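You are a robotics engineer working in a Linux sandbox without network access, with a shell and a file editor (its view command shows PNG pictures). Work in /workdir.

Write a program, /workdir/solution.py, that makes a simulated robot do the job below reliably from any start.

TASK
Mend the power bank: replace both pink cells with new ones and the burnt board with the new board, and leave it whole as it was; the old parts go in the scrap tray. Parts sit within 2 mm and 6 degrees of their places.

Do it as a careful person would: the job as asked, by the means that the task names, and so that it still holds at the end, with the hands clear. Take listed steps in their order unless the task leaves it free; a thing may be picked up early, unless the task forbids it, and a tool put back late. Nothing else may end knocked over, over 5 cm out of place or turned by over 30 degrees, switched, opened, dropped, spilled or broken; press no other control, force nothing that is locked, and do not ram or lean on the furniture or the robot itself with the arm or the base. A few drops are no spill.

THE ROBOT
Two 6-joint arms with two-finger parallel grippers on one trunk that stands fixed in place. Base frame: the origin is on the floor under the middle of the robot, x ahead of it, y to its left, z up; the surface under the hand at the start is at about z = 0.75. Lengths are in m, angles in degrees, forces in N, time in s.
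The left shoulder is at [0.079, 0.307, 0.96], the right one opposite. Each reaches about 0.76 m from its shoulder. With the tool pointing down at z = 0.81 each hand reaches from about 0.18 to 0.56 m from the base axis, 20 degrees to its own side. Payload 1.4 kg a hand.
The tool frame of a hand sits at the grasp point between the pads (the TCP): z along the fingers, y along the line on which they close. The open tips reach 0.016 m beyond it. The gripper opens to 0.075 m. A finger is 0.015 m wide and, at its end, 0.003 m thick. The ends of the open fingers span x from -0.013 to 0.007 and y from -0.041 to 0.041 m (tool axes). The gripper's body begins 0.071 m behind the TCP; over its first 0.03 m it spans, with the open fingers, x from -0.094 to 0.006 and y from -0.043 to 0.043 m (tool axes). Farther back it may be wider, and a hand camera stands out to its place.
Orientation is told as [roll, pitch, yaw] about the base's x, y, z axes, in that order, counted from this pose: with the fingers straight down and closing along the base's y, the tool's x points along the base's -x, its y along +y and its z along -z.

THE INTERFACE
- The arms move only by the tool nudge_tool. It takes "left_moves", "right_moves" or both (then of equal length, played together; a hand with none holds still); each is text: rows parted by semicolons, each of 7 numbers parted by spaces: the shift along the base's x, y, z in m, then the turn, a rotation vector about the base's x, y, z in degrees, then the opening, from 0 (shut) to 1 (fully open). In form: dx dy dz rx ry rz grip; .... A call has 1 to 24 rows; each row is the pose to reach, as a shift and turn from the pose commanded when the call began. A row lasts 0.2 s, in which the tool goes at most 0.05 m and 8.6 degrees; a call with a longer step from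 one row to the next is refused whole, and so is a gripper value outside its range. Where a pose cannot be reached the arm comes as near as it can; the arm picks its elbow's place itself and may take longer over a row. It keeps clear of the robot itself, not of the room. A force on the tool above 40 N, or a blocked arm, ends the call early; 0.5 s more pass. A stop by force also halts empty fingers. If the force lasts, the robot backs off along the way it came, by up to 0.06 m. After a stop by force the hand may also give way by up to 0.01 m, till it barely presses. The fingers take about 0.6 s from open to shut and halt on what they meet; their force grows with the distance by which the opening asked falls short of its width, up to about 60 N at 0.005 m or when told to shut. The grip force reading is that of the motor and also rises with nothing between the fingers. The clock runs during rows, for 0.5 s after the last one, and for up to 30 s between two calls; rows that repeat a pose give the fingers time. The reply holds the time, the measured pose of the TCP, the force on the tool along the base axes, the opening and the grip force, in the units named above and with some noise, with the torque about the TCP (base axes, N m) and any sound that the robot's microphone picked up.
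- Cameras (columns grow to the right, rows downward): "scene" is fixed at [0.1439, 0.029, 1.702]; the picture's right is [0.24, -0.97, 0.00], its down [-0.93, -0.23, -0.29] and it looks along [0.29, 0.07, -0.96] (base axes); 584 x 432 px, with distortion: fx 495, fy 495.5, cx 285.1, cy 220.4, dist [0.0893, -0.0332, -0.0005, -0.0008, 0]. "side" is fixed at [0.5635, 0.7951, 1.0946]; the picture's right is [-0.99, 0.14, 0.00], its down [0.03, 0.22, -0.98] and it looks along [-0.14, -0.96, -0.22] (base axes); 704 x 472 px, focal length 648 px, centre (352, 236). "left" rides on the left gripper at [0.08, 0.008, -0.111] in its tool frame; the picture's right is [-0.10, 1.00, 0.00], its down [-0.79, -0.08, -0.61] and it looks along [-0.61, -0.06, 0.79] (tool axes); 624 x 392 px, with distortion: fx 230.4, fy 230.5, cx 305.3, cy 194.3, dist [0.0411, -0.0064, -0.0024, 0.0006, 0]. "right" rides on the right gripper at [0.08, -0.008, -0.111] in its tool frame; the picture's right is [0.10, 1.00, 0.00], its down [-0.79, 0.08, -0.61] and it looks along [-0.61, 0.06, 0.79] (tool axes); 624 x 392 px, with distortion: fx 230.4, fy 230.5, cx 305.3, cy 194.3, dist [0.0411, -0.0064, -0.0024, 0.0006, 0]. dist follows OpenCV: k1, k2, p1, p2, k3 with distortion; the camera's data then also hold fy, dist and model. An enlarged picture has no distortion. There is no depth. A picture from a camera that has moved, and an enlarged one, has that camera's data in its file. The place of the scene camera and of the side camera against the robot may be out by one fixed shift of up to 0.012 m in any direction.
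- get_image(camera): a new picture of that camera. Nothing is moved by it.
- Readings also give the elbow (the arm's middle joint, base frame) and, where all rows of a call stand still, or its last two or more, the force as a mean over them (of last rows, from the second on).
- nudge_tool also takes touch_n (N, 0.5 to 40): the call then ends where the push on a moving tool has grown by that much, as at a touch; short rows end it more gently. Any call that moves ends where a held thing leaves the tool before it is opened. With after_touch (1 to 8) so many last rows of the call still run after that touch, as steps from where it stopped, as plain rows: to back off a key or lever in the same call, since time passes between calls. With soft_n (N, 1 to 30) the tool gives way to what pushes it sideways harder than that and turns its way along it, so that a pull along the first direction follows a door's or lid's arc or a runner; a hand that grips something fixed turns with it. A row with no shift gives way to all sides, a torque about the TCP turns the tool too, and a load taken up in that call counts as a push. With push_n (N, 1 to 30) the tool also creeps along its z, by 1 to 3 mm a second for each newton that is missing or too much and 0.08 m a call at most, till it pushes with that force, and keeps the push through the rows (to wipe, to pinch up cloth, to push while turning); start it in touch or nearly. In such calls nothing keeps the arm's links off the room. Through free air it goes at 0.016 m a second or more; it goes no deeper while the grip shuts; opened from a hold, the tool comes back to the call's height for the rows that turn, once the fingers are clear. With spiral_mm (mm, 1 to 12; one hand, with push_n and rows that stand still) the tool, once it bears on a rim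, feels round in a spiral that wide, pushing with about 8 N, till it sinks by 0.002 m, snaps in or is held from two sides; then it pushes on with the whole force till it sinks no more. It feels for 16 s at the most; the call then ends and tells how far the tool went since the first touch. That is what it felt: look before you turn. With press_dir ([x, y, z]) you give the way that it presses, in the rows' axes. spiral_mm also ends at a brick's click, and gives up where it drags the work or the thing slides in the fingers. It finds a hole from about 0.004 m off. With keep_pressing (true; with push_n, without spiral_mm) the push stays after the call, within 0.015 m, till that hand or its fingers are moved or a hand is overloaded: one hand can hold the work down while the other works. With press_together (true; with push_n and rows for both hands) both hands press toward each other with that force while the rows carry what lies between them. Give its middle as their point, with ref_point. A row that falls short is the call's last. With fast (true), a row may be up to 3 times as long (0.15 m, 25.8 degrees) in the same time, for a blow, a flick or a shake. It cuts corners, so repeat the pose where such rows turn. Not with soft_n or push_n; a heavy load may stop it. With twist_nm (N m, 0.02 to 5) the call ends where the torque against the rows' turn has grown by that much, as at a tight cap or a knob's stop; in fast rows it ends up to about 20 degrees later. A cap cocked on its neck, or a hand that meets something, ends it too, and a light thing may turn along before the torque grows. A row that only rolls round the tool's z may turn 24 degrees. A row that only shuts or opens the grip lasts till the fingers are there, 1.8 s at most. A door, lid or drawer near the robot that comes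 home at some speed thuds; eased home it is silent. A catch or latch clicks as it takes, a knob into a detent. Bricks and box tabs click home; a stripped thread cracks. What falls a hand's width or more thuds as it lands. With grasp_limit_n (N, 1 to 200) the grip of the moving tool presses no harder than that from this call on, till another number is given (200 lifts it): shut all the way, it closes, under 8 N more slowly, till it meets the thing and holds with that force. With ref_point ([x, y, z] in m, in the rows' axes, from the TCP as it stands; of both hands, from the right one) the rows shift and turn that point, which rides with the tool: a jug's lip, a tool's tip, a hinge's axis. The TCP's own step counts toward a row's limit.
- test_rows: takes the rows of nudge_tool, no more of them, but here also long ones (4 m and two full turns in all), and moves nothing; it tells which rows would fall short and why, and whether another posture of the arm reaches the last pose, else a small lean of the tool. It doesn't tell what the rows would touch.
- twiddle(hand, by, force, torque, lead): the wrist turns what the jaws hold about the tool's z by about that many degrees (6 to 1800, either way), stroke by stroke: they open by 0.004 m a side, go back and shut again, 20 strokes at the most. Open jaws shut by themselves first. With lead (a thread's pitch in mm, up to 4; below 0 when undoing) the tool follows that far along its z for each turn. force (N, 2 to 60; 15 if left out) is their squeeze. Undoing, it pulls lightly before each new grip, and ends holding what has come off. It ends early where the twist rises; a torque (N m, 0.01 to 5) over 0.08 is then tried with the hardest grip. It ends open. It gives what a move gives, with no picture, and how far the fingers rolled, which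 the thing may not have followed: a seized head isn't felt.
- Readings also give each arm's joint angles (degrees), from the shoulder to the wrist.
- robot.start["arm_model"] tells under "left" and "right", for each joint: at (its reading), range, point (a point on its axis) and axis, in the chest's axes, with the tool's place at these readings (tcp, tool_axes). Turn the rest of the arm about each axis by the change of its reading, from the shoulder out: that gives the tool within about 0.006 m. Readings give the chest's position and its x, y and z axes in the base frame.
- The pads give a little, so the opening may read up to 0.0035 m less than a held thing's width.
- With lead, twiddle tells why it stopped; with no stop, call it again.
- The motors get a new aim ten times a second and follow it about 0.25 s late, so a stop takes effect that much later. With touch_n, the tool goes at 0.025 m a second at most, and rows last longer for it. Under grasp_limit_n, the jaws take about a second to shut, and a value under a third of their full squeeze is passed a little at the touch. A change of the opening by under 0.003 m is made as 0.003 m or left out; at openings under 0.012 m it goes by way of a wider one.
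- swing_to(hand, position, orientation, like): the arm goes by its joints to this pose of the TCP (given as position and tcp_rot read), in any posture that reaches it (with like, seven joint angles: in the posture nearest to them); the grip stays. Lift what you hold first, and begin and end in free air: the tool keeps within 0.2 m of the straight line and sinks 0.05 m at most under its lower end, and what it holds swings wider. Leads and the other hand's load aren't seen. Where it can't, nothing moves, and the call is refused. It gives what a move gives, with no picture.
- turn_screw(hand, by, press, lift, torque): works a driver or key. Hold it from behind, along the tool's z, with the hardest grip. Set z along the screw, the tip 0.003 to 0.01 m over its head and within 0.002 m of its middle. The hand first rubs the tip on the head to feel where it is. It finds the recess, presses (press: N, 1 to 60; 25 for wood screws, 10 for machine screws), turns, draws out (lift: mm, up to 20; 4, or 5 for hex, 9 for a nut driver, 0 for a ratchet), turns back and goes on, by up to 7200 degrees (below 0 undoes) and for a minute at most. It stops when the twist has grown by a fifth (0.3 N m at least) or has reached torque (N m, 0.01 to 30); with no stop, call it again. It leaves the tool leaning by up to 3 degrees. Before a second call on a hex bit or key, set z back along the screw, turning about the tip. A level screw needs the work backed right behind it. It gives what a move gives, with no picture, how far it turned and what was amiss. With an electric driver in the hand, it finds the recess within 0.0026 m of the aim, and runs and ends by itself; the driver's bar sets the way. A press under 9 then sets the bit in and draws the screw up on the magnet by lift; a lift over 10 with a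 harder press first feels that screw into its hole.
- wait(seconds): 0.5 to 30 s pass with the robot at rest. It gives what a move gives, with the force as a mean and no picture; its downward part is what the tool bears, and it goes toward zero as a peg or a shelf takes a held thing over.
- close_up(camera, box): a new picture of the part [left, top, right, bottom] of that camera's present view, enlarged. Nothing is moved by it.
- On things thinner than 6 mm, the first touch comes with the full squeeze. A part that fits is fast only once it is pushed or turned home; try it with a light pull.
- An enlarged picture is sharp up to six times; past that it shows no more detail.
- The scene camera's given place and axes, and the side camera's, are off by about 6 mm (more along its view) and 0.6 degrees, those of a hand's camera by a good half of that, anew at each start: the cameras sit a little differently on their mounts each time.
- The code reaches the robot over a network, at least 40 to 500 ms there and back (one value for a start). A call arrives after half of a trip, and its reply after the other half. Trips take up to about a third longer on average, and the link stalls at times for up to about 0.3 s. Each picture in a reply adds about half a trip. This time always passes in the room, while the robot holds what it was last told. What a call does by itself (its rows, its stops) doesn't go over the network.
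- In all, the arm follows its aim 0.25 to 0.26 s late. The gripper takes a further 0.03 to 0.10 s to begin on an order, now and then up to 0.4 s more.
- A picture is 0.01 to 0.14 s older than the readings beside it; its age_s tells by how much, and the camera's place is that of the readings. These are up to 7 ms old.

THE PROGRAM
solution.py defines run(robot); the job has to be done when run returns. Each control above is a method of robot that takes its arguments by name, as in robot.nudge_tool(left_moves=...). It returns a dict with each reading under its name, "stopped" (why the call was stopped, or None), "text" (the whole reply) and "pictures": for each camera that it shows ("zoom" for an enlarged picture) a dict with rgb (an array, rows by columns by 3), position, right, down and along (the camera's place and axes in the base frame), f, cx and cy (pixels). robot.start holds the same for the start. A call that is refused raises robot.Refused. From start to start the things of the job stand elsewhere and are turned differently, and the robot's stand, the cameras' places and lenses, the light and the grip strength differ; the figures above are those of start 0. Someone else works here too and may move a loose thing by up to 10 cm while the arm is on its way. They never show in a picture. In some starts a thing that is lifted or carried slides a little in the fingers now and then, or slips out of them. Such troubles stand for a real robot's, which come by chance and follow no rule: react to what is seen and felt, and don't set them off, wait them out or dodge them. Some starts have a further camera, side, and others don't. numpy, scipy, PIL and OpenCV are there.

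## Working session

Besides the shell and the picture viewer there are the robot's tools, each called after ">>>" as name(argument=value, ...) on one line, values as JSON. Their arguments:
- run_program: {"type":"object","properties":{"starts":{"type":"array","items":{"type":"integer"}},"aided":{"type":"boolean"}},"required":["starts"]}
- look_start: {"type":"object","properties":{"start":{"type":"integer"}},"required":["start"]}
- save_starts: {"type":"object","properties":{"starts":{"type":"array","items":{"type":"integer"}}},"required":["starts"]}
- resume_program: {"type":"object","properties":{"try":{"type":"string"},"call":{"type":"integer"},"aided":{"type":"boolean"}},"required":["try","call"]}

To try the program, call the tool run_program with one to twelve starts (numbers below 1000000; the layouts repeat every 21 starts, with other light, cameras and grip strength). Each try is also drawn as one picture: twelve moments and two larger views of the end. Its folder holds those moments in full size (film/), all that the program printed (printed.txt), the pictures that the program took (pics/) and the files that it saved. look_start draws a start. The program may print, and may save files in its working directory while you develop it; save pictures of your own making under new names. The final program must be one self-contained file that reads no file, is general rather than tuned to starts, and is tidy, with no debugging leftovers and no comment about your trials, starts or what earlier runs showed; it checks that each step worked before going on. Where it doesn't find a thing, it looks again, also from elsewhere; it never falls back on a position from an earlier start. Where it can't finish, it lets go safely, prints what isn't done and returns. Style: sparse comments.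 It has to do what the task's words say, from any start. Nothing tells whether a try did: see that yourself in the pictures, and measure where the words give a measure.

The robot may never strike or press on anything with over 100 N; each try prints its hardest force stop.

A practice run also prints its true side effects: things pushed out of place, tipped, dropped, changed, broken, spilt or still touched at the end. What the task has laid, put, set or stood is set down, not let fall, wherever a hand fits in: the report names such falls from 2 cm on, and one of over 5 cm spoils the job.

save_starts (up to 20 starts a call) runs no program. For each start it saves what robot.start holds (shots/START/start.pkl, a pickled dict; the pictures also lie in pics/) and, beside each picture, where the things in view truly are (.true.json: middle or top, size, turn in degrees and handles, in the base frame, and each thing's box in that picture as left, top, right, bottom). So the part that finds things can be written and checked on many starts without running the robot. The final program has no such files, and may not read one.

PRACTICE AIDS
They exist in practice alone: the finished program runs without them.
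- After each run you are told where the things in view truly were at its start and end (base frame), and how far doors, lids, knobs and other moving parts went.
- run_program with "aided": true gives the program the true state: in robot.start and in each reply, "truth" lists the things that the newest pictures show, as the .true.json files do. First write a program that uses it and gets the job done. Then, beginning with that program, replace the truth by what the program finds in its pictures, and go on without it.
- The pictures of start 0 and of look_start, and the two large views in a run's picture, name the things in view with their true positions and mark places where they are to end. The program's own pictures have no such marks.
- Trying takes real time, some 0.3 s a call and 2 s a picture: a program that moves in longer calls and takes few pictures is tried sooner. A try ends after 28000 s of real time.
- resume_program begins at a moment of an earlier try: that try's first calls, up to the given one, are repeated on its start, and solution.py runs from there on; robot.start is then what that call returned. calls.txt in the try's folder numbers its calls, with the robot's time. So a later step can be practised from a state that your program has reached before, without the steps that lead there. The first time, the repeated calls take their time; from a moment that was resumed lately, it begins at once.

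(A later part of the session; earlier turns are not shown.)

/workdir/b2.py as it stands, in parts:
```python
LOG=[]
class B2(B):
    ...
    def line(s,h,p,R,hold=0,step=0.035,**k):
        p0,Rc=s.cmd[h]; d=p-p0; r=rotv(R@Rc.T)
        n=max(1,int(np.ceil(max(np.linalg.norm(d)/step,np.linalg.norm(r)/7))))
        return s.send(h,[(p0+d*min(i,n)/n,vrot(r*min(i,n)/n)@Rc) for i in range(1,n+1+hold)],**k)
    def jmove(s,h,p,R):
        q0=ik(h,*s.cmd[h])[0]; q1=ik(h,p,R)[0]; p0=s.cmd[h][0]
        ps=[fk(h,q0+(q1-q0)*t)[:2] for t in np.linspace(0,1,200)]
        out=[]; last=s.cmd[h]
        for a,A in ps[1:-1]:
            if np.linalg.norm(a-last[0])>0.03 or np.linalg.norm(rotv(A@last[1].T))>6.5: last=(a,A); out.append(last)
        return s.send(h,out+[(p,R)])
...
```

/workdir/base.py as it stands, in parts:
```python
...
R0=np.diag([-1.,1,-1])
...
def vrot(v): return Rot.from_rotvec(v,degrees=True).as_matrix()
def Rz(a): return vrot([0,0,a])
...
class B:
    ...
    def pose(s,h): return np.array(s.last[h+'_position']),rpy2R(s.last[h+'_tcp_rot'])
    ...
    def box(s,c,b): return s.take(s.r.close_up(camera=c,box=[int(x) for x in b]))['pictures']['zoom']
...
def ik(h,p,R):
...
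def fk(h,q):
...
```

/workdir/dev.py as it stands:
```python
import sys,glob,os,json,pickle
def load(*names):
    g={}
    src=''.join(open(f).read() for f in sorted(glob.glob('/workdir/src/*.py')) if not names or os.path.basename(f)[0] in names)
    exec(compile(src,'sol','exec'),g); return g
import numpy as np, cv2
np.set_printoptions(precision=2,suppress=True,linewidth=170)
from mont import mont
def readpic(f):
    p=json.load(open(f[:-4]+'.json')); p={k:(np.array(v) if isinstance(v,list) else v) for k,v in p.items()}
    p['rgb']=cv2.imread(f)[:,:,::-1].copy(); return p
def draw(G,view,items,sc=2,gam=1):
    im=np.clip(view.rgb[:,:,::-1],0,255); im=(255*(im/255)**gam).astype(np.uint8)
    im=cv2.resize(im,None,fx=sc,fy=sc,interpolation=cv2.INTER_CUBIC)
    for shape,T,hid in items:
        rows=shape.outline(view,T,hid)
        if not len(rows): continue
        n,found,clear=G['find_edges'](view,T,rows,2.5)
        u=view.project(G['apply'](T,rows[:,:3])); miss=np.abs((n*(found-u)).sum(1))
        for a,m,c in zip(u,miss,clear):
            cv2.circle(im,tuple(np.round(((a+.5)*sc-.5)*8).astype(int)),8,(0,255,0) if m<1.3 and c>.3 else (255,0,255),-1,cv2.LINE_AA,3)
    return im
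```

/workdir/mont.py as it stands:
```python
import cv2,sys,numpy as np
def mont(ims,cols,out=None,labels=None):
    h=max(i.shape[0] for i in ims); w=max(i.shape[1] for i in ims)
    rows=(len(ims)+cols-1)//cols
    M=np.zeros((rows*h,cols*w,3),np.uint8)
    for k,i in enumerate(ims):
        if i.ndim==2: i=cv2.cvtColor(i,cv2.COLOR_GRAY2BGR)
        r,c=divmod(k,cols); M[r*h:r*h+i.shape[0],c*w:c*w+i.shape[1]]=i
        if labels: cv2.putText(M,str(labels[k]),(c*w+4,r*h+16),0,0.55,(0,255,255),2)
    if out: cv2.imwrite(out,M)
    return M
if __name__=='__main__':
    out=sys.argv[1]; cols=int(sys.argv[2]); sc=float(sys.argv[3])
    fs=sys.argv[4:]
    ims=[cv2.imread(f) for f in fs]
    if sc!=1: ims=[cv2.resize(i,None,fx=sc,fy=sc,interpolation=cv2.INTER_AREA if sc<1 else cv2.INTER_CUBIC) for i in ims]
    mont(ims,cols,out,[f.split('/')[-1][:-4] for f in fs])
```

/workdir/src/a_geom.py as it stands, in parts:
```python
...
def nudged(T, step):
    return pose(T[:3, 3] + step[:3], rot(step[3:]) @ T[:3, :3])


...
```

View /workdir/v/a.png

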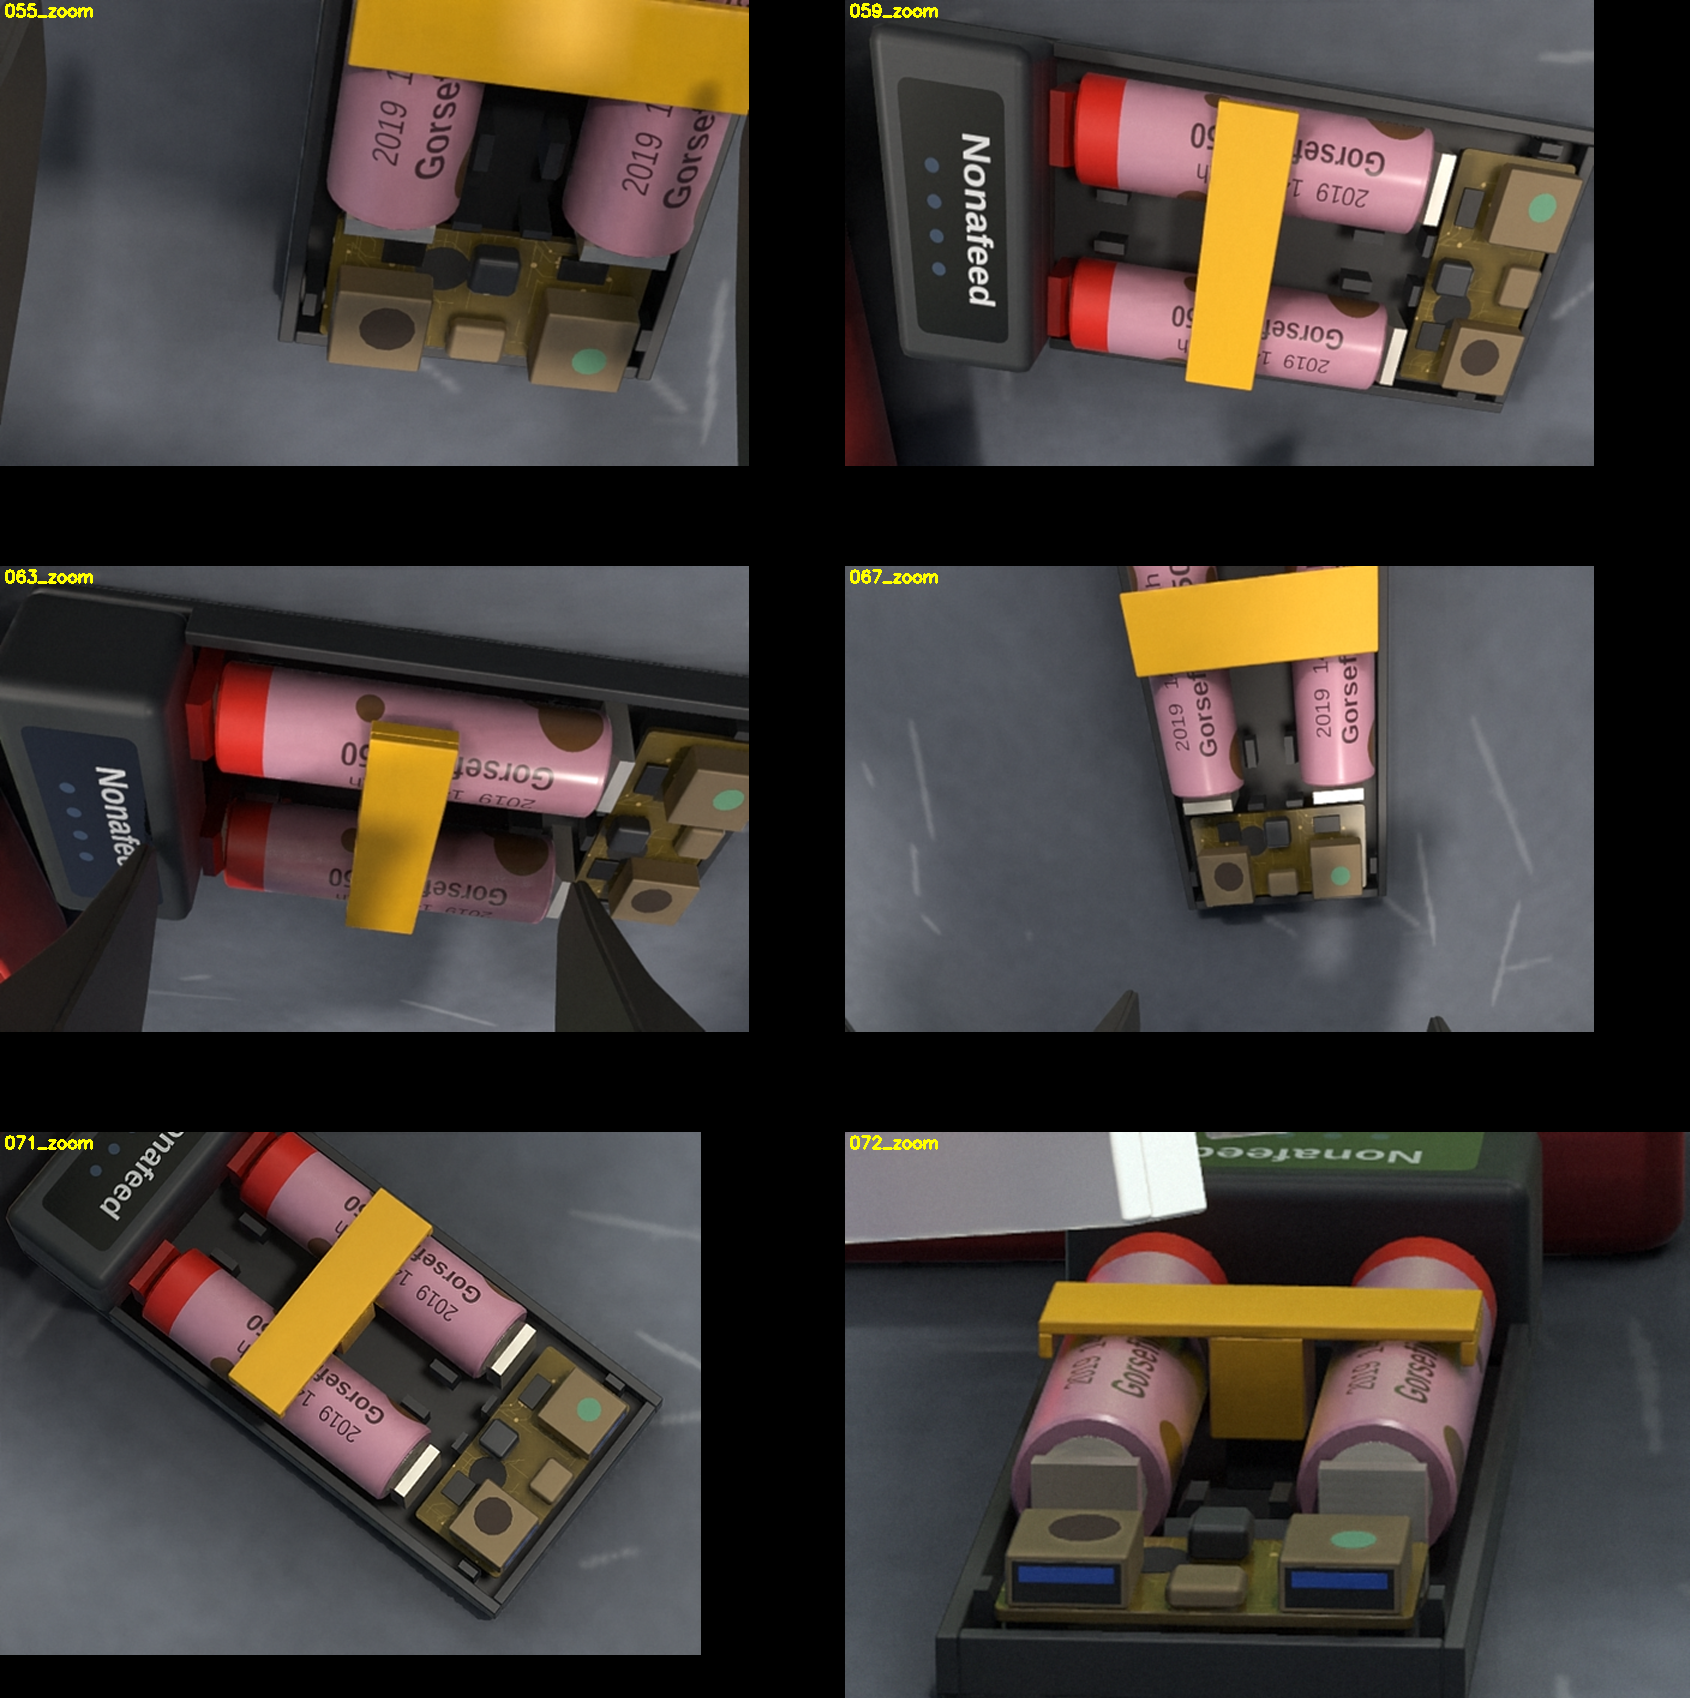

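```bash
cd /workdir && cat > t3.py <<'EOF'
from dev import *
G=load('a','c'); globals().update(G)
import base
from scipy.optimize import least_squares
S=np.array([1e3]*3+[57.3]*3)
for run in ('012_start9','012_start18'):
    T0,out=pickle.load(open(f'fits_{run}.pkl','rb'))
    for h in ('right','left'):
        L=[o for o in out if o[0]==h]
        print(run,h)
        Tt0=L[8][1]; 
        for k in range(8,21):
            _,Tt,Tc,Tf,info,share,count,rd=L[k]
            # position of lid as seen, and where lid point projects
            d=gap(Tf,L[8][3])*S
            print('  ',(gap(Tt,Tt0)*S).round(1),d.round(2),'%.2f'%share, np.array(rd[h+'_joint angles']))
EOF
python3 t3.py
```

```text
012_start9 right
   [0. 0. 0. 0. 0. 0.] [0. 0. 0. 0. 0. 0.] 1.00 [31.1 56.5  0.  36.2 79.5 75.7 -6.6]
   [ 4.3 -0.2  2.6  0.1 -0.3 -0.2] [-0.01 -0.87  0.61  1.47  0.57  0.21] 0.94 [30.8 58.4  0.  32.  81.5 75.7 -6.6]
   [ 8.   0.7  2.2  0.  -0.2 -0.3] [ 0.49 -1.15  1.09  2.29  0.88  0.31] 1.00 [30.7 61.   0.  27.1 83.8 75.7 -6.6]
   [ 3.3 -1.4 -4.6 -0.5  0.9 -0.3] [ 0.24  0.35  0.33 -0.2   0.24  0.12] 1.00 [30.7 59.6  0.  31.4 82.2 75.7 -6.6]
   [-0.4 -2.6 -3.4 -0.5  0.6 -0.2] [-0.26  1.26  0.29 -0.34  0.09  0.13] 1.00 [30.9 56.9  0.  36.3 79.7 75.7 -6.6]
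   [ 2.6  1.6  2.2  0.2 -0.3 -0.2] [-1.26  2.17  0.32 -0.63  0.02  0.14] 1.00 [31.1 57.4  0.  34.  80.3 75.7 -6.3]
   [ 1.8  5.6  1.1  0.1 -0.2 -0.2] [-1.37  0.58  0.79  2.33  0.89  0.54] 0.94 [31.5 58.7  0.  31.8 81.3 75.7 -5.9]
   [ 0.2  2.9 -4.3 -0.4  0.7 -0.4] [-0.2  -0.02  0.27  0.68 -0.03  0.21] 1.00 [31.3 58.7  0.  33.1 81.  75.7 -5.9]
   [-1.  -0.8 -3.8 -0.5  0.8 -0.4] [ 0.1  -0.42  0.11  0.3  -0.1   0.09] 1.00 [31.  57.3  0.  35.7 80.  75.7 -6.2]
   [-0.4 -0.3  1.8 -0.2  0.4 -0.4] [ 0.24 -0.38  0.08  0.12 -0.06  0.04] 1.00 [31.  57.2  0.  34.6 80.8 75.7 -6.2]
   [ 0.9  0.4 11.8  0.2 -0.3 -0.4] [ 0.33  0.11  0.02 -0.31 -0.1  -0.04] 1.00 [31.  57.4  0.  31.7 82.5 75.7 -6.2]
   [-0.5 -0.4  5.1 -0.2  0.3 -0.4] [ 0.24  0.03  0.09  0.05 -0.08  0.06] 1.00 [31.  57.6  0.  33.1 81.8 75.7 -6.2]
   [-1.1 -0.8 -4.1 -0.5  0.9 -0.4] [ 0.27 -0.17  0.3   0.13 -0.09  0.05] 1.00 [31.  57.3  0.  35.6 80.1 75.7 -6.2]
012_start9 left
   [0. 0. 0. 0. 0. 0.] [0. 0. 0. 0. 0. 0.] 1.00 [29.5 58.5  0.  41.8 79.  69.8 60.9]
   [ 5.4 -1.7  9.4 -0.6 -1.   0.1] [-0.22  0.51 -0.22  0.18 -0.1   0.06] 1.00 [29.3 59.2  0.  38.2 80.7 69.8 60.9]
   [ 8.9 -0.7  8.1 -0.4 -0.7  0.3] [ 0.33  0.16  0.21 -0.14  0.45 -0.09] 0.74 [29.  61.3  0.  34.6 82.7 69.8 60.8]
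   [ 5.1  0.4  1.2 -0.  -0.   0.2] [-0.08 -0.49  0.2  -0.05  0.18 -0.1 ] 0.79 [29.1 60.3  0.  38.1 80.8 69.8 60.8]
   [ 1.6  1.2  3.  -0.1 -0.3  0.2] [-1.49 -0.91 -0.09  0.09 -0.04 -0.19] 1.00 [29.2 58.2  0.  41.6 79.1 69.8 60.9]
   [ 0.7  3.9  2.9 -0.  -0.1  0.2] [-0.5   0.25 -0.17  0.03 -0.03 -0.01] 1.00 [29.  57.6  0.  42.9 78.7 69.8 60.8]
   [ 0.6  7.4  1.9 -0.  -0.1  0.3] [-0.48  0.35 -0.52 -0.1   0.02 -0.02] 1.00 [28.7 56.8  0.  44.5 78.1 69.8 60.4]
   [ 2.6  4.5  7.  -0.4 -0.7  0.2] [-1.67 -0.53 -0.4   0.06 -0.03 -0.18] 1.00 [28.9 57.2  0.  42.5 78.8 69.8 60.5]
   [ 1.9  1.3  7.8 -0.5 -0.7  0.1] [-2.   -1.22 -0.45  0.04 -0.05 -0.23] 1.00 [29.2 57.6  0.  41.8 79.1 69.8 60.8]
   [ 1.6  1.4  9.9 -0.4 -0.7  0.1] [-2.25 -1.01 -0.29  0.06  0.03 -0.25] 1.00 [29.2 57.7  0.  41.  79.8 69.8 60.8]
   [ 2.3  0.9 14.6 -0.4 -0.7  0.1] [-2.1  -0.87 -0.14  0.22 -0.15 -0.21] 1.00 [29.2 58.2  0.  39.  81.2 69.8 60.9]
   [ 3.1  0.4 12.8 -0.5 -1.   0.2] [-2.04 -0.72 -0.17  0.09 -0.16 -0.21] 1.00 [29.2 58.1  0.  39.6 80.5 69.8 60.9]
   [ 2.5  0.5  7.8 -0.5 -0.9  0.2] [-1.85 -0.81 -0.33  0.12 -0.06 -0.21] 1.00 [29.2 57.8  0.  41.4 79.2 69.8 60.9]
012_start18 right
   [0. 0. 0. 0. 0. 0.] [0. 0. 0. 0. 0. 0.] 1.00 [ 56.1  62.8   0.   36.1  75.3  99.1 -32.7]
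   [ 3.5  1.2 -1.2 -0.2 -0.1  0.2] [ 1.42 -0.22  0.34 -0.03  0.   -0.12] 1.00 [ 56.   64.7   0.   32.7  76.8  99.2 -33. ]
   [ 7.5  3.4  4.   0.5 -0.6  0.3] [ 2.28 -0.17  0.07 -0.15  0.18 -0.19] 1.00 [ 55.7  65.3   0.   30.3  77.7  99.2 -33.3]
   [ 3.1 -0.5 -3.6 -0.6  0.2  0.4] [ 1.17 -0.08  0.41 -0.03 -0.05 -0.12] 1.00 [ 55.9  64.7   0.   33.3  76.8  99.2 -33.3]
   [ 0.2 -1.3 -2.5 -0.6  0.2  0.4] [ 0.27  0.57  0.53  0.06 -0.09  0.04] 1.00 [ 56.1  63.4   0.   35.6  75.8  99.2 -33.1]
   [ 1.2  5.1  5.2  0.6 -0.5  0.4] [-0.33  1.01 -0.22 -0.07  0.12  0.04] 1.00 [ 56.4  64.    0.   32.6  76.8  99.2 -32.8]
   [ 1.8 10.   0.7  0.4 -0.4  0.4] [ 0.7   2.53  0.7  -0.11  0.35  0.06] 1.00 [ 56.6  67.8   0.   26.1  79.8  99.2 -32.5]
   [-0.9  4.2 -1.8 -0.4  0.1  0.3] [ 0.87  0.9   0.47  0.06 -0.01 -0.04] 1.00 [ 56.5  65.5   0.   31.2  77.9  99.2 -32.6]
   [-2.8 -0.4 -2.8 -0.5  0.2  0.2] [ 1.16 -0.64  0.44  0.11 -0.07 -0.16] 1.00 [ 56.4  62.9   0.   36.6  75.3  99.2 -32.6]
   [-1.4  0.8  4.9 -0.  -0.2  0.2] [ 1.34 -0.76  0.26  0.03  0.02 -0.17] 1.00 [ 56.4  62.7   0.   35.2  76.2  99.2 -32.6]
   [-0.1  2.6 11.8  0.5 -0.5  0.2] [ 1.57 -0.08  0.15 -0.06  0.03 -0.15] 1.00 [ 56.4  63.    0.   33.   77.5  99.2 -32.6]
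   [-0.2  2.1  8.3  0.3 -0.4  0.2] [ 1.65 -0.11  0.02  0.08  0.07 -0.17] 1.00 [ 56.3  63.1   0.   33.6  77.1  99.2 -32.6]
   [-1.6  0.7 -1.  -0.4  0.1  0.2] [ 1.41 -0.8   0.35  0.05 -0.   -0.19] 1.00 [ 56.4  63.3   0.   35.4  75.9  99.2 -32.6]
012_start18 left
   [0. 0. 0. 0. 0. 0.] [0. 0. 0. 0. 0. 0.] 1.00 [50.8 41.4  0.  75.  54.8 94.8 -4. ]
   [ 3.   0.2  2.5 -0.2 -0.3  0.1] [0.78 1.27 0.02 0.   0.05 0.21] 1.00 [50.5 41.5  0.  74.3 55.1 94.8 -4.1]
   [ 7.5 -0.5  4.  -0.4 -0.5  0.1] [ 0.86  1.27 -0.15  0.15  0.08  0.28] 1.00 [50.2 41.9  0.  73.2 55.5 94.8 -4.5]
   [ 4.7  0.2  1.9 -0.1 -0.2  0. ] [0.02 0.1  0.1  0.15 0.05 0.08] 1.00 [50.4 41.9  0.  73.8 55.4 94.8 -4.4]
   [1.1 1.7 0.5 0.2 0.  0. ] [-0.11  0.01  0.2   0.04  0.02 -0.  ] 1.00 [50.6 41.4  0.  74.9 55.1 94.8 -4.1]
   [ 0.   4.   0.6  0.1 -0.   0.1] [ 0.41  0.56 -0.03  0.02  0.03  0.08] 1.00 [50.5 40.8  0.  75.9 54.6 94.8 -4.2]
   [-0.5  7.8  0.2  0.2  0.   0.1] [ 1.63  1.5   0.02  0.06 -0.01  0.23] 1.00 [50.3 40.1  0.  77.2 54.1 94.8 -4.4]
   [ 0.4  4.6  3.3 -0.2 -0.3 -0.1] [ 0.37  0.51 -0.21  0.06  0.03  0.1 ] 1.00 [50.5 40.2  0.  76.4 54.4 94.8 -4.4]
   [ 1.2  0.5  4.9 -0.4 -0.4  0. ] [-0.4   0.27 -0.21  0.05  0.08  0.  ] 1.00 [50.7 40.7  0.  75.1 54.9 94.9 -4.1]
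   [ 1.2  0.5  7.6 -0.3 -0.3  0. ] [-0.07  0.37  0.08  0.04 -0.01 -0.01] 1.00 [50.7 40.7  0.  74.4 55.7 94.9 -4.1]
   [ 0.7  1.5  9.7 -0.  -0.1  0. ] [-0.27  0.27 -0.1   0.03  0.04 -0.01] 1.00 [50.7 40.7  0.  74.  56.5 94.9 -4.1]
   [ 1.5  0.1  9.6 -0.3 -0.3  0. ] [-0.1   0.58 -0.15  0.04  0.05  0.03] 1.00 [50.7 40.7  0.  74.  56.1 94.9 -4. ]
   [ 2.1 -1.1  7.  -0.5 -0.5  0. ] [-0.22  0.38 -0.17  0.03  0.03  0.02] 1.00 [50.7 40.9  0.  74.3 55.4 94.9 -4. ]
```

```bash
cd /workdir && cat > t4.py <<'EOF'
from dev import *
def truth(s):
    out=[]
    for f in glob.glob(f'shots/{s}/pics/*.true.json'):
        d=json.load(open(f)); d=d if isinstance(d,list) else d['things']
        for t in d:
            k=(t['name'],tuple(t.get('centre',t.get('top',()))))
            if k not in [(o['name'],tuple(o.get('centre',o.get('top',())))) for o in out]: out.append(t)
    return out
if __name__=='__main__':
    ims=[]; names=set()
    for s in range(20):
        T=truth(s)
        im=np.full((400,480,3),255,np.uint8)
        px=lambda x,y:(int(240-y*450),int(390-x*450))
        for sg in (1,-1):
            cv2.circle(im,px(.06,.3*sg),int(.52*450),(200,200,200),1); cv2.circle(im,px(.06,.3*sg),8,(0,0,0),-1)
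        for t in T:
            names.add(t['name'])
            if 'centre' not in t or 'size' not in t: continue
            col={'power bank case':(0,0,0),'red scrap tray':(0,0,255),'new green cell':(0,160,0),'new board':(255,0,0),'large water bottle':(255,0,255),'white spares tray':(150,150,150)}.get(t['name'],(0,180,220))
            if t['name'] in('white power bank lid','burnt board'): continue
            c,sn=np.cos(np.radians(t['yaw'])),np.sin(np.radians(t['yaw'])); a,b=t['size'][0]/2,t['size'][1]/2
            P=[px(t['centre'][0]+c*u-sn*v,t['centre'][1]+sn*u+c*v) for u,v in((a,b),(-a,b),(-a,-b),(a,-b))]
            cv2.polylines(im,[np.array(P)],True,col,1); cv2.line(im,P[0],P[3],col,3)
        ims.append(im)
        g=lambda n:[(t['centre'][0],t['centre'][1],t['yaw']) for t in T if t['name']==n]
        print(s,'case',g('power bank case'),'board',g('new board'),'cells',g('new green cell'),'scrap',g('red scrap tray'),'bottle',[x[:2] for x in g('large water bottle')])
    print(names)
    mont(ims,5,'v/a.png',[str(i) for i in range(20)])
EOF
python3 t4.py
```

```text
0 case [(0.455, -0.157, -107.0)] board [(0.521, 0.118, -146.0)] cells [(0.629, 0.052, 116.0), (0.519, -0.003, 127.0)] scrap [(0.368, -0.04, -66.0)] bottle [(0.366, -0.395)]
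1 case [(0.493, 0.057, -110.0)] board [(0.467, 0.175, -90.0)] cells [(0.404, -0.022, -117.0), (0.518, 0.341, -25.0)] scrap [(0.517, -0.083, 92.0)] bottle []
2 case [(0.376, -0.005, -123.0)] board [(0.374, 0.157, -112.0)] cells [(0.463, 0.18, -121.0), (0.494, 0.058, -37.0)] scrap [(0.355, -0.165, -90.0)] bottle [(0.588, -0.321)]
3 case [(0.305, 0.038, -100.0)] board [(0.377, 0.202, -112.0)] cells [(0.367, 0.317, 39.0), (0.452, 0.077, -78.0)] scrap [(0.305, -0.115, -90.0)] bottle [(0.538, -0.271)]
4 case [(0.473, -0.01, -79.0)] board [(0.477, 0.146, -85.0)] cells [(0.387, 0.316, 132.0), (0.401, 0.153, 162.0)] scrap [(0.612, -0.086, -46.0)] bottle []
5 case [(0.444, -0.125, 178.0)] board [(0.527, 0.183, -131.0)] cells [(0.582, 0.08, 164.0), (0.632, 0.134, -23.0)] scrap [(0.392, 0.08, -154.0)] bottle [(0.366, -0.325)]
6 case [(0.523, -0.149, -100.0)] board [(0.62, 0.11, -144.0)] cells [(0.469, 0.116, -133.0), (0.618, -0.069, -55.0)] scrap [(0.426, -0.041, 126.0)] bottle [(0.436, -0.325)]
7 case [(0.364, -0.06, -72.0)] board [(0.394, 0.13, -86.0)] cells [(0.585, -0.128, -151.0), (0.268, 0.153, 97.0)] scrap [(0.355, -0.215, -90.0)] bottle [(0.588, -0.371)]
8 case [(0.383, -0.085, -144.0)] board [(0.375, 0.048, -90.0)] cells [(0.482, 0.102, -25.0), (0.402, 0.265, 160.0)] scrap [(0.535, -0.17, -172.0)] bottle [(0.638, -0.371)]
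9 case [(0.412, -0.057, -92.0)] board [(0.439, 0.094, -70.0)] cells [(0.559, -0.13, 34.0), (0.282, 0.107, -116.0)] scrap [(0.405, -0.215, -90.0)] bottle [(0.638, -0.371)]
10 case [(0.461, -0.065, -79.0)] board [(0.495, 0.056, -83.0)] cells [(0.597, 0.2, 167.0), (0.606, 0.088, -60.0)] scrap [(0.635, -0.092, -38.0)] bottle []
11 case [(0.329, -0.01, -128.0)] board [(0.38, 0.169, -79.0)] cells [(0.416, 0.331, 14.0), (0.498, 0.155, 67.0)] scrap [(0.507, -0.031, -107.0)] bottle [(0.588, -0.271)]
12 case [(0.364, -0.078, -129.0)] board [(0.407, 0.101, -85.0)] cells [(0.494, 0.02, -173.0), (0.484, 0.197, -49.0)] scrap [(0.526, -0.109, 128.0)] bottle [(0.638, -0.371)]
13 case [(0.503, -0.114, -154.0)] board [(0.487, 0.141, -142.0)] cells [(0.556, 0.063, 62.0), (0.582, 0.296, -47.0)] scrap [(0.354, -0.037, 50.0)] bottle [(0.366, -0.325)]
14 case [(0.486, -0.126, -108.0)] board [(0.356, 0.023, -88.0)] cells [(0.253, -0.158, -65.0), (0.32, -0.055, 174.0)] scrap [(0.305, -0.265, -90.0)] bottle [(0.538, -0.421)]
15 case [(0.342, 0.027, -131.0)] board [(0.427, 0.14, -89.0)] cells [(0.505, -0.012, -37.0), (0.282, 0.271, -120.0)] scrap [(0.355, -0.115, -90.0)] bottle [(0.588, -0.271)]
16 case [(0.328, -0.071, -116.0)] board [(0.369, 0.133, -92.0)] cells [(0.465, 0.132, 110.0), (0.226, 0.059, 35.0)] scrap [(0.305, -0.215, -90.0)] bottle [(0.538, -0.371)]
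17 case [(0.55, 0.118, -47.0)] board [(0.489, 0.03, -45.0)] cells [(0.342, 0.031, -42.0), (0.675, 0.042, -68.0)] scrap [] bottle []
18 case [(0.378, 0.004, -54.0)] board [(0.367, 0.125, -90.0)] cells [(0.464, 0.232, -93.0), (0.276, 0.294, -132.0)] scrap [(0.355, -0.165, -90.0)] bottle [(0.588, -0.321)]
19 case [(0.45, -0.155, -103.0)] board [(0.282, 0.0, -115.0)] cells [(0.338, -0.097, 164.0), (0.302, 0.243, -30.0)] scrap [(0.305, -0.215, -90.0)] bottle [(0.538, -0.371)]
{'large water bottle', 'antistatic brush', 'kitchen scale', 'red scrap tray', 'bath lid', 'scrap tray', 'white spares tray', 'clear beaker', 'water-damaged green board', 'white glue spreader', 'ultrasonic bath', 'grey tool pot', 'power bank case', 'clear swing hood', 'blue opening pick', 'bath start key', 'screen warmer', 'tall black gift box', 'blue swing-hood box', 'blue bottle cap', 'new green cell', 'new board', 'tall black gift box lid', 'white power bank lid', 'kitchen scale tare button', 'warmer switch', 'burnt board'}
```

View /workdir/v/a.png

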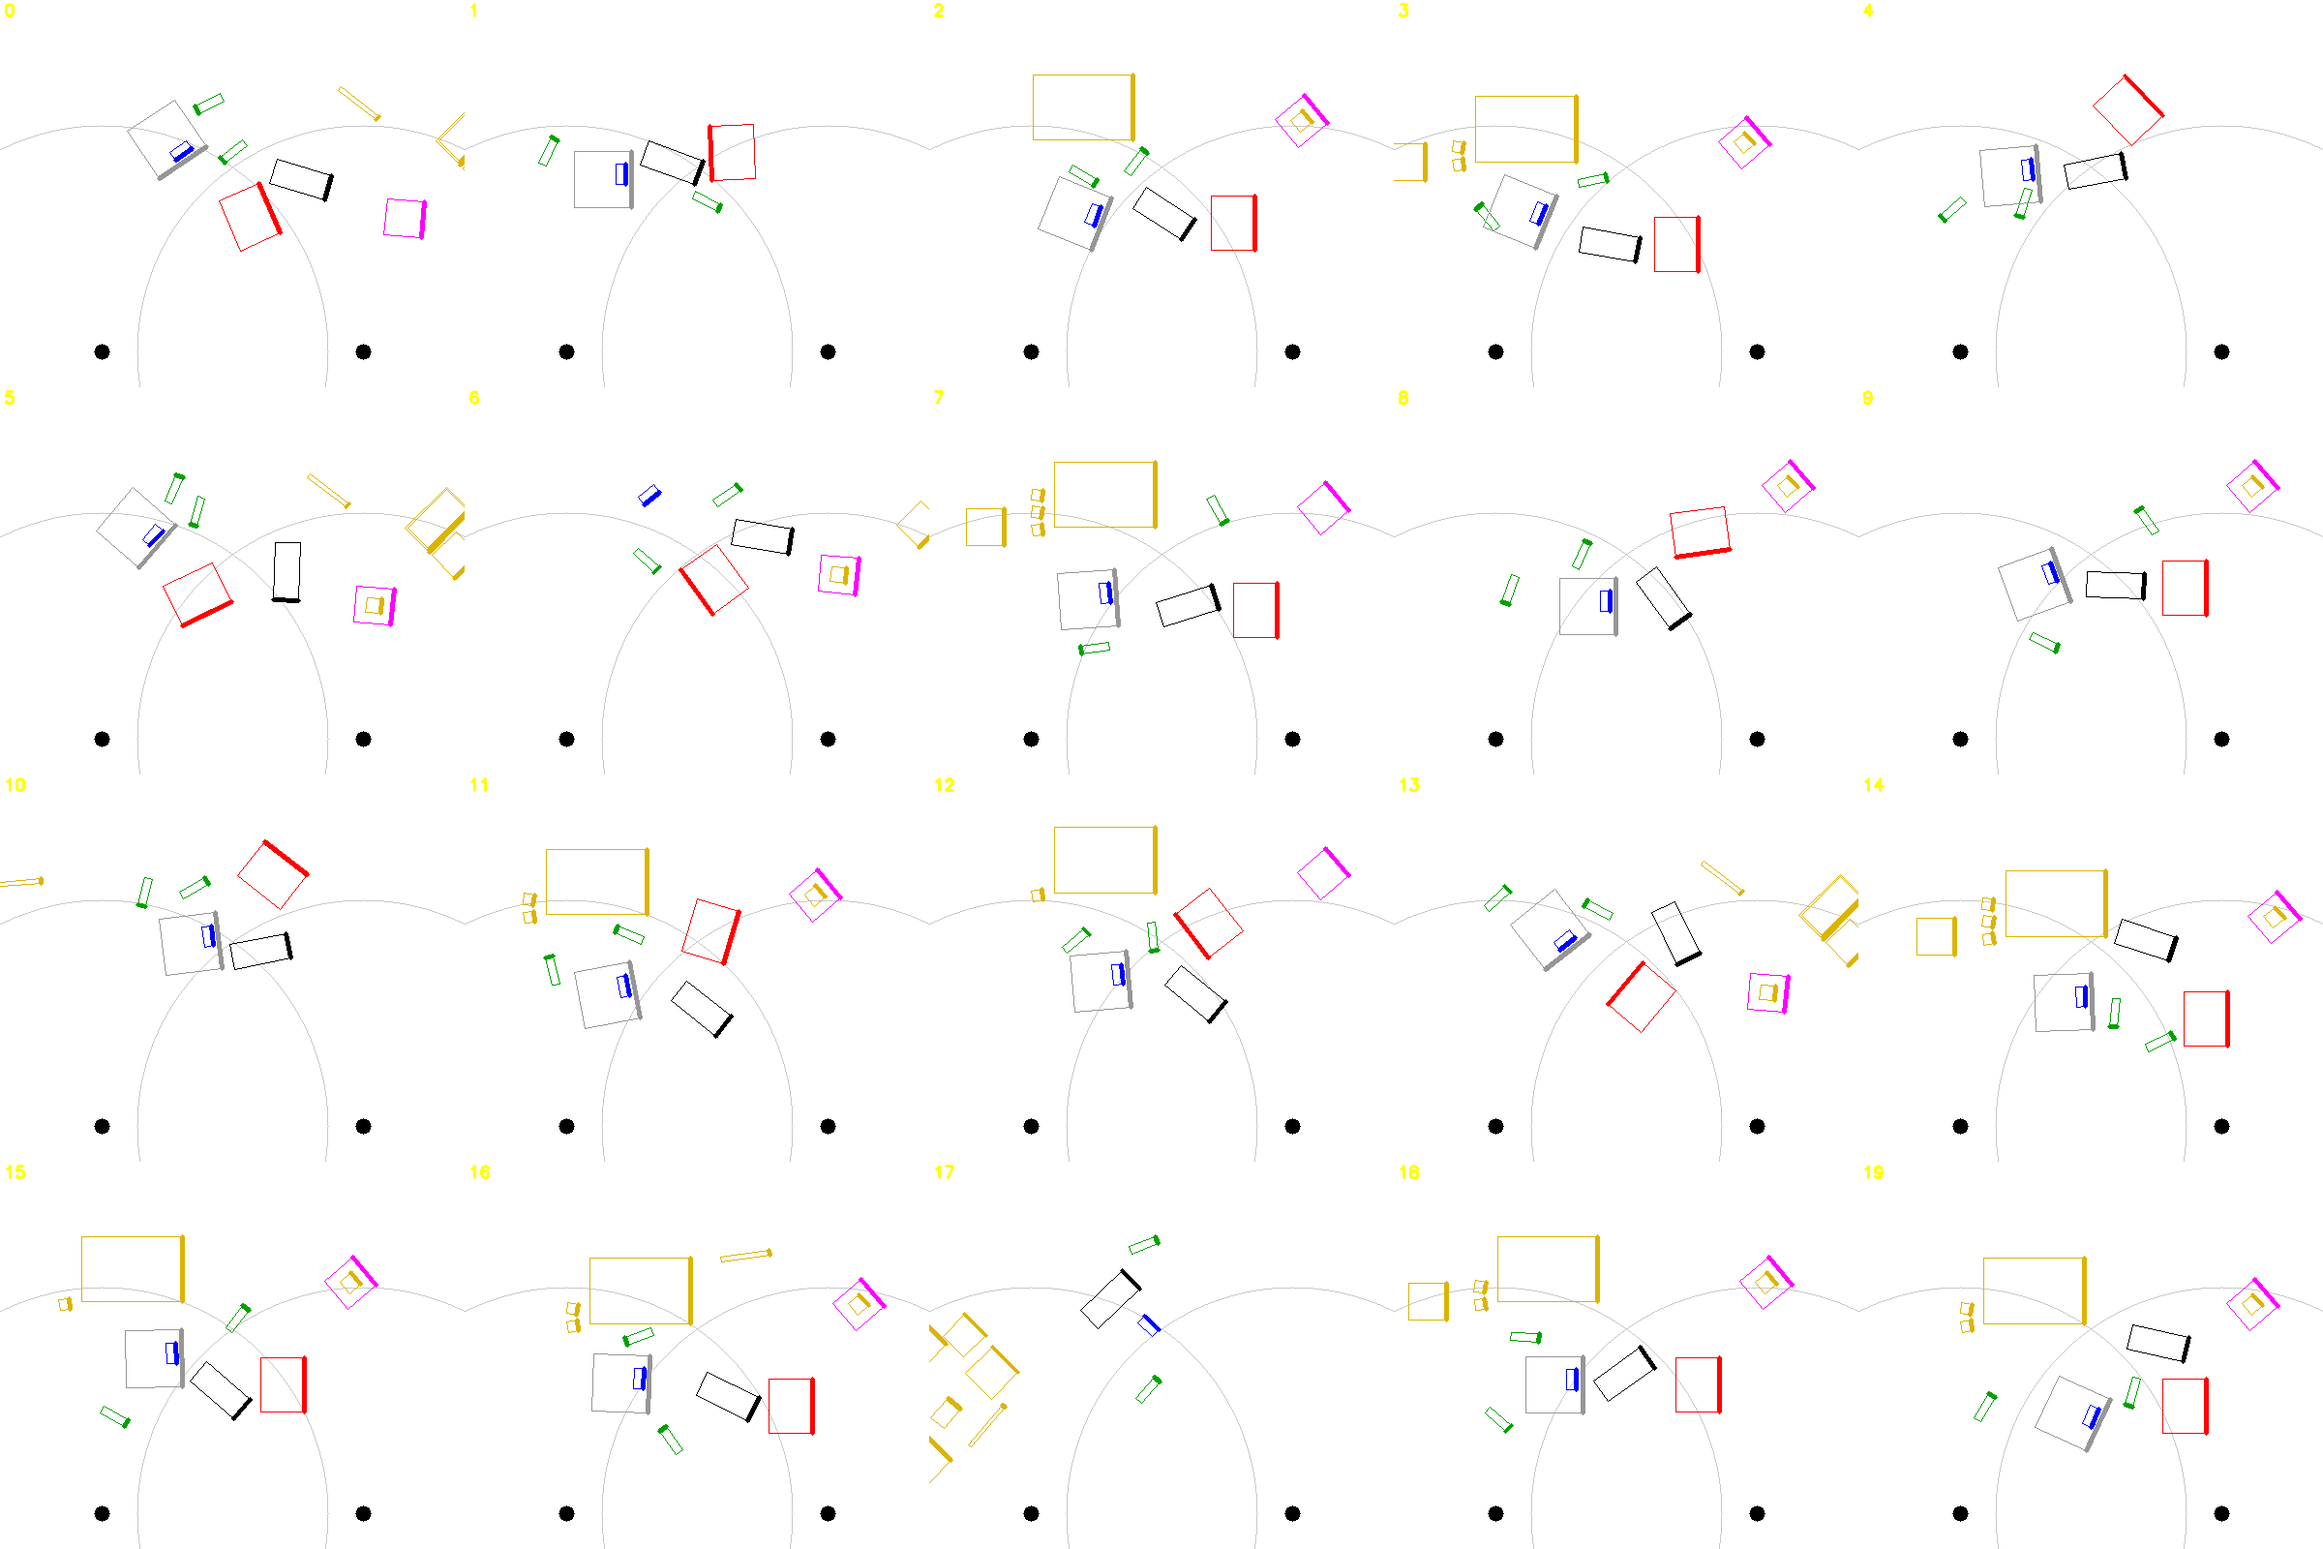

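```bash
cd /workdir
cat > t3.py <<'EOF'
from dev import *
G=load('a','c'); globals().update(G)
import base
from scipy.optimize import least_squares
S=np.array([1e3]*3+[57.3]*3)
def chain(h,q):
    sg=1 if h=='left' else -1
    A=base.Rz(-sg*q[0]); o=np.array([0.06,0.3*sg,0.96]); n=A[:,1]
    pl=lambda a:A@[np.cos(np.radians(a)),0,np.sin(np.radians(a))]
    s=o+0.02*A[:,0]; e=s+0.264*pl(90-q[1]); w=e+0.2522*pl(103.77-q[1]-q[2]); t=q[1]+q[2]+q[3]
    W=w+0.074*pl(90-t); B_=A@base.vrot([0,t-180,0])
    R=B_@base.vrot([sg*(q[4]-90),0,0])@base.Rz(sg*q[5])@base.R0
    ax=np.array([[0,0,-sg],n,n,n,sg*B_[:,0],-sg*R[:,2]]); pts=np.array([o,s,e,w,W,W])
    coms=[(s+e)/2,(e+w)/2,(w+W)/2,W+R@[0.005,0,.07]]; m=[1.3,1.0,.5,1.0]
    tau=np.zeros(6)
    for j in range(1,6):
        for k in range(4):
            if k>=min(j-1,3): tau[j]+=ax[j]@np.cross(coms[k]-pts[j],[0,0,-9.81*m[k]])
    return tau
for run in ('012_start9','012_start18'):
    T0,out=pickle.load(open(f'fits_{run}.pkl','rb'))
    for h in ('right','left'):
        L=[o for k,o in enumerate([o for o in out if o[0]==h]) if o[5]>.93 and not 8<k<21]
        Q=[base.ik(h,o[1][:3,3],o[1][:3,:3])[0] for o in L]; TAU=[chain(h,q) for q in Q]
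        for mode in ('off','off+cam','off+cam+flex','off+cam+flex+tool'):
            def res(x,raw=False):
                r=[]
                for o,q,tau in zip(L,Q,TAU):
                    _,Tt,Tc,Tf,info,share,count,rd=o
                    p,R,J=base.fk(h,q+x[:6]+('flex' in mode)*x[12:18]*tau)
                    Tc2=pose(p,R)@inv(Tt)@Tc@(nudged(np.eye(4),x[6:12]/S) if 'cam' in mode else np.eye(4))
                    Tp=Tc2@inv(Tc)@Tf
                    d=gap(Tp,nudged(T0,np.r_[x[18:20],0,0,0,x[20]]/S))*S
                    r.append(d if raw else d/[1,1,.5,.4,.4,.2])
                if raw: return np.array(r)
                return np.r_[np.concatenate(r),x[:6]/2,x[6:9]/3,x[9:12]/(2 if 'tool' in mode else .4),x[12:18]/[1,.2,.2,1,1,1],x[18:]/.4]
            x=least_squares(res,np.zeros(21),loss='soft_l1').x
            print(run,h,len(L),mode,'rms',np.sqrt((res(x,1)**2).mean(0)),'| off',x[:6],'cam',x[6:12],'flex',x[13:17])
        print('   raw',np.sqrt((res(x*0,1)**2).mean(0)),'tau',np.mean(TAU,0),np.std(TAU,0))
EOF
python3 t3.py
```

```text
012_start9 right 16 off rms [3.1827 4.6724 0.7708 0.7444 0.4665 0.1757] | off [-0.2848  0.4388 -1.6381  2.4935  1.1584 -0.4777] cam [ 0.  0.  0.  0. -0.  0.] flex [ 0. -0.  0.  0.]
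012_start9 right 16 off+cam rms [1.0776 0.9701 0.5281 0.7107 0.3026 0.142 ] | off [-0.1768  0.4348 -0.8619  1.2785  0.9962 -1.451 ] cam [ 1.1153 -1.3835 -5.1947  0.4023  0.3115  0.0697] flex [-0. -0.  0.  0.]
012_start9 right 16 off+cam+flex rms [0.6601 1.0115 0.4842 0.6859 0.3053 0.1443] | off [-0.1992  0.6887 -0.7169  1.2309  1.0157 -1.5756] cam [ 1.5894 -1.388  -5.2369  0.3697  0.288   0.0442] flex [-0.0186 -0.05    0.9602  0.0519]
012_start9 right 16 off+cam+flex+tool rms [0.6618 1.0122 0.4806 0.6934 0.3005 0.1442] | off [-0.1993  0.6585 -0.7109  1.2203  1.0171 -0.8603] cam [-0.0432 -1.3838 -5.176   0.4063  0.7505 -0.5441] flex [-0.0179 -0.0473  0.9564  0.0976]
   raw [5.1079 8.7108 4.6073 1.8126 0.489  1.7466] tau [ 0.     10.41    4.8468  0.0814 -0.0264 -0.0007] [0.     1.2468 0.2419 0.1395 0.1653 0.0069]
012_start9 left 16 off rms [1.3183 0.7564 1.1161 0.6927 0.6796 0.1949] | off [ 0.3824 -0.3022  0.5705 -2.2766 -0.0922  0.6625] cam [ 0.  0. -0.  0.  0.  0.] flex [0. 0. 0. 0.]
012_start9 left 16 off+cam rms [1.1479 0.7267 0.9527 0.5838 0.5628 0.1975] | off [ 0.2551 -0.1784  0.5497 -2.5496 -0.0653  0.4157] cam [ 0.6518  0.9364 -0.4971  0.275  -0.2626 -0.2607] flex [-0. -0. -0.  0.]
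012_start9 left 16 off+cam+flex rms [1.5213 0.9243 0.5676 0.5973 0.5768 0.1948] | off [ 0.7234 -3.7362  1.1234 -3.0699 -0.0249  0.5319] cam [ 0.8898  0.2216  1.4043  0.2054 -0.2443 -0.2744] flex [ 0.2031  0.2637 -0.019   0.0408]
012_start9 left 16 off+cam+flex+tool rms [1.5237 0.9278 0.5716 0.5985 0.5779 0.1956] | off [ 0.7273 -3.7253  1.0999 -3.0733 -0.0185  0.1991] cam [ 0.274   0.2567  1.4599  0.2184 -0.0485 -0.5807] flex [ 0.2017  0.2691 -0.025   0.0524]
   raw [2.5881 9.1086 1.8367 1.5042 1.9148 0.6119] tau [ 0.     11.0443  4.9747  0.0865  0.0453  0.0015] [0.     0.7234 0.2281 0.2106 0.1281 0.0071]
012_start18 right 15 off rms [3.782  1.5317 0.7155 0.6116 0.8958 0.2144] | off [-2.3674  1.4963  0.0404  2.6117 -0.217  -3.2694] cam [ 0.  0.  0.  0.  0. -0.] flex [ 0.  0.  0. -0.]
012_start18 right 15 off+cam rms [1.1676 1.2333 0.8094 0.798  0.5832 0.1891] | off [-1.2955  1.1825 -1.0638  3.532  -0.202  -1.7586] cam [-3.6735 -4.9728  4.782   0.4839  0.0553  0.1096] flex [ 0. -0. -0. -0.]
012_start18 right 15 off+cam+flex rms [0.8626 1.4325 0.9617 0.7953 0.5151 0.1964] | off [-1.5998  2.7803 -0.4219  3.621  -0.1186 -1.9727] cam [-3.1492 -4.2923  3.2506  0.2979  0.0206  0.0633] flex [-0.0703 -0.3413  1.108  -1.5005]
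012_start18 right 15 off+cam+flex+tool rms [0.8653 1.4251 0.94   0.8028 0.5188 0.1962] | off [-1.6031  2.7538 -0.4621  3.6154 -0.1254 -2.3867] cam [-2.2845 -4.2269  3.3845  0.3426 -0.2231  0.4023] flex [-0.0706 -0.3281  1.0866 -1.4153]
   raw [ 9.3125 17.2579 11.1862  3.2964  2.3989  0.6776] tau [ 0.     10.2035  4.8333  0.0483 -0.014  -0.0009] [0.     1.2675 0.2127 0.142  0.1726 0.0074]
012_start18 left 14 off rms [3.063  2.4619 1.0645 0.5256 0.4482 0.12  ] | off [ 0.1281 -0.2173  1.0032 -2.3863 -1.0541 -2.5748] cam [ 0.  0. -0. -0. -0.  0.] flex [ 0. -0.  0.  0.]
012_start18 left 14 off+cam rms [0.5592 1.1456 0.6599 0.5306 0.6085 0.1119] | off [ 0.0559 -0.5585  1.6153 -2.4676 -1.2239 -2.0533] cam [0.8327 3.1235 2.6563 0.0255 0.1016 0.1155] flex [-0. -0. -0. -0.]
012_start18 left 14 off+cam+flex rms [0.4349 1.0674 0.5626 0.5361 0.5715 0.1102] | off [ 0.0082 -1.4529  1.3038 -2.0983 -1.2741 -2.0697] cam [0.902  1.2893 4.992  0.0436 0.0718 0.0894] flex [0.0557 0.0361 0.4835 0.6961]
012_start18 left 14 off+cam+flex+tool rms [0.4325 1.0707 0.5571 0.5342 0.5751 0.1107] | off [ 0.0043 -1.4532  1.3183 -2.1015 -1.2796 -1.852 ] cam [ 1.298   1.3307  4.9681  0.0509 -0.0533  0.2792] flex [0.0563 0.0332 0.4788 0.6922]
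   raw [ 3.6248 10.2988  3.7682  1.5703  1.0525  1.7984] tau [0.     9.7853 4.9476 0.106  0.0029 0.0005] [0.     0.9116 0.2189 0.2042 0.1043 0.0059]
```

```bash
cd /workdir
cat > e.py <<'EOF'
def run(robot):
    b=B2(robot)
    tr=b.T('white spares tray'); 
    for h,sg in (('right',-1),('left',1)):
        b.jmove(h,np.array([.33,sg*.17,.95]),R0)
        for g in (1,.66,.33,0):
            b.g[h]=g; b.line(h,*b.cmd[h],hold=5)
            z=b.box(h,[170,100,440,290]); z2=b.box(h,[253,137,357,203])
            LOG.append((h,g,b.pose(h),z,z2,dict((k,v) for k,v in b.last.items() if k.startswith(h+'_'))))
    pickle.dump(LOG,open('log.pkl','wb'))
EOF
cat base.py b2.py e.py > solution.py
```

```text
(no output)
```

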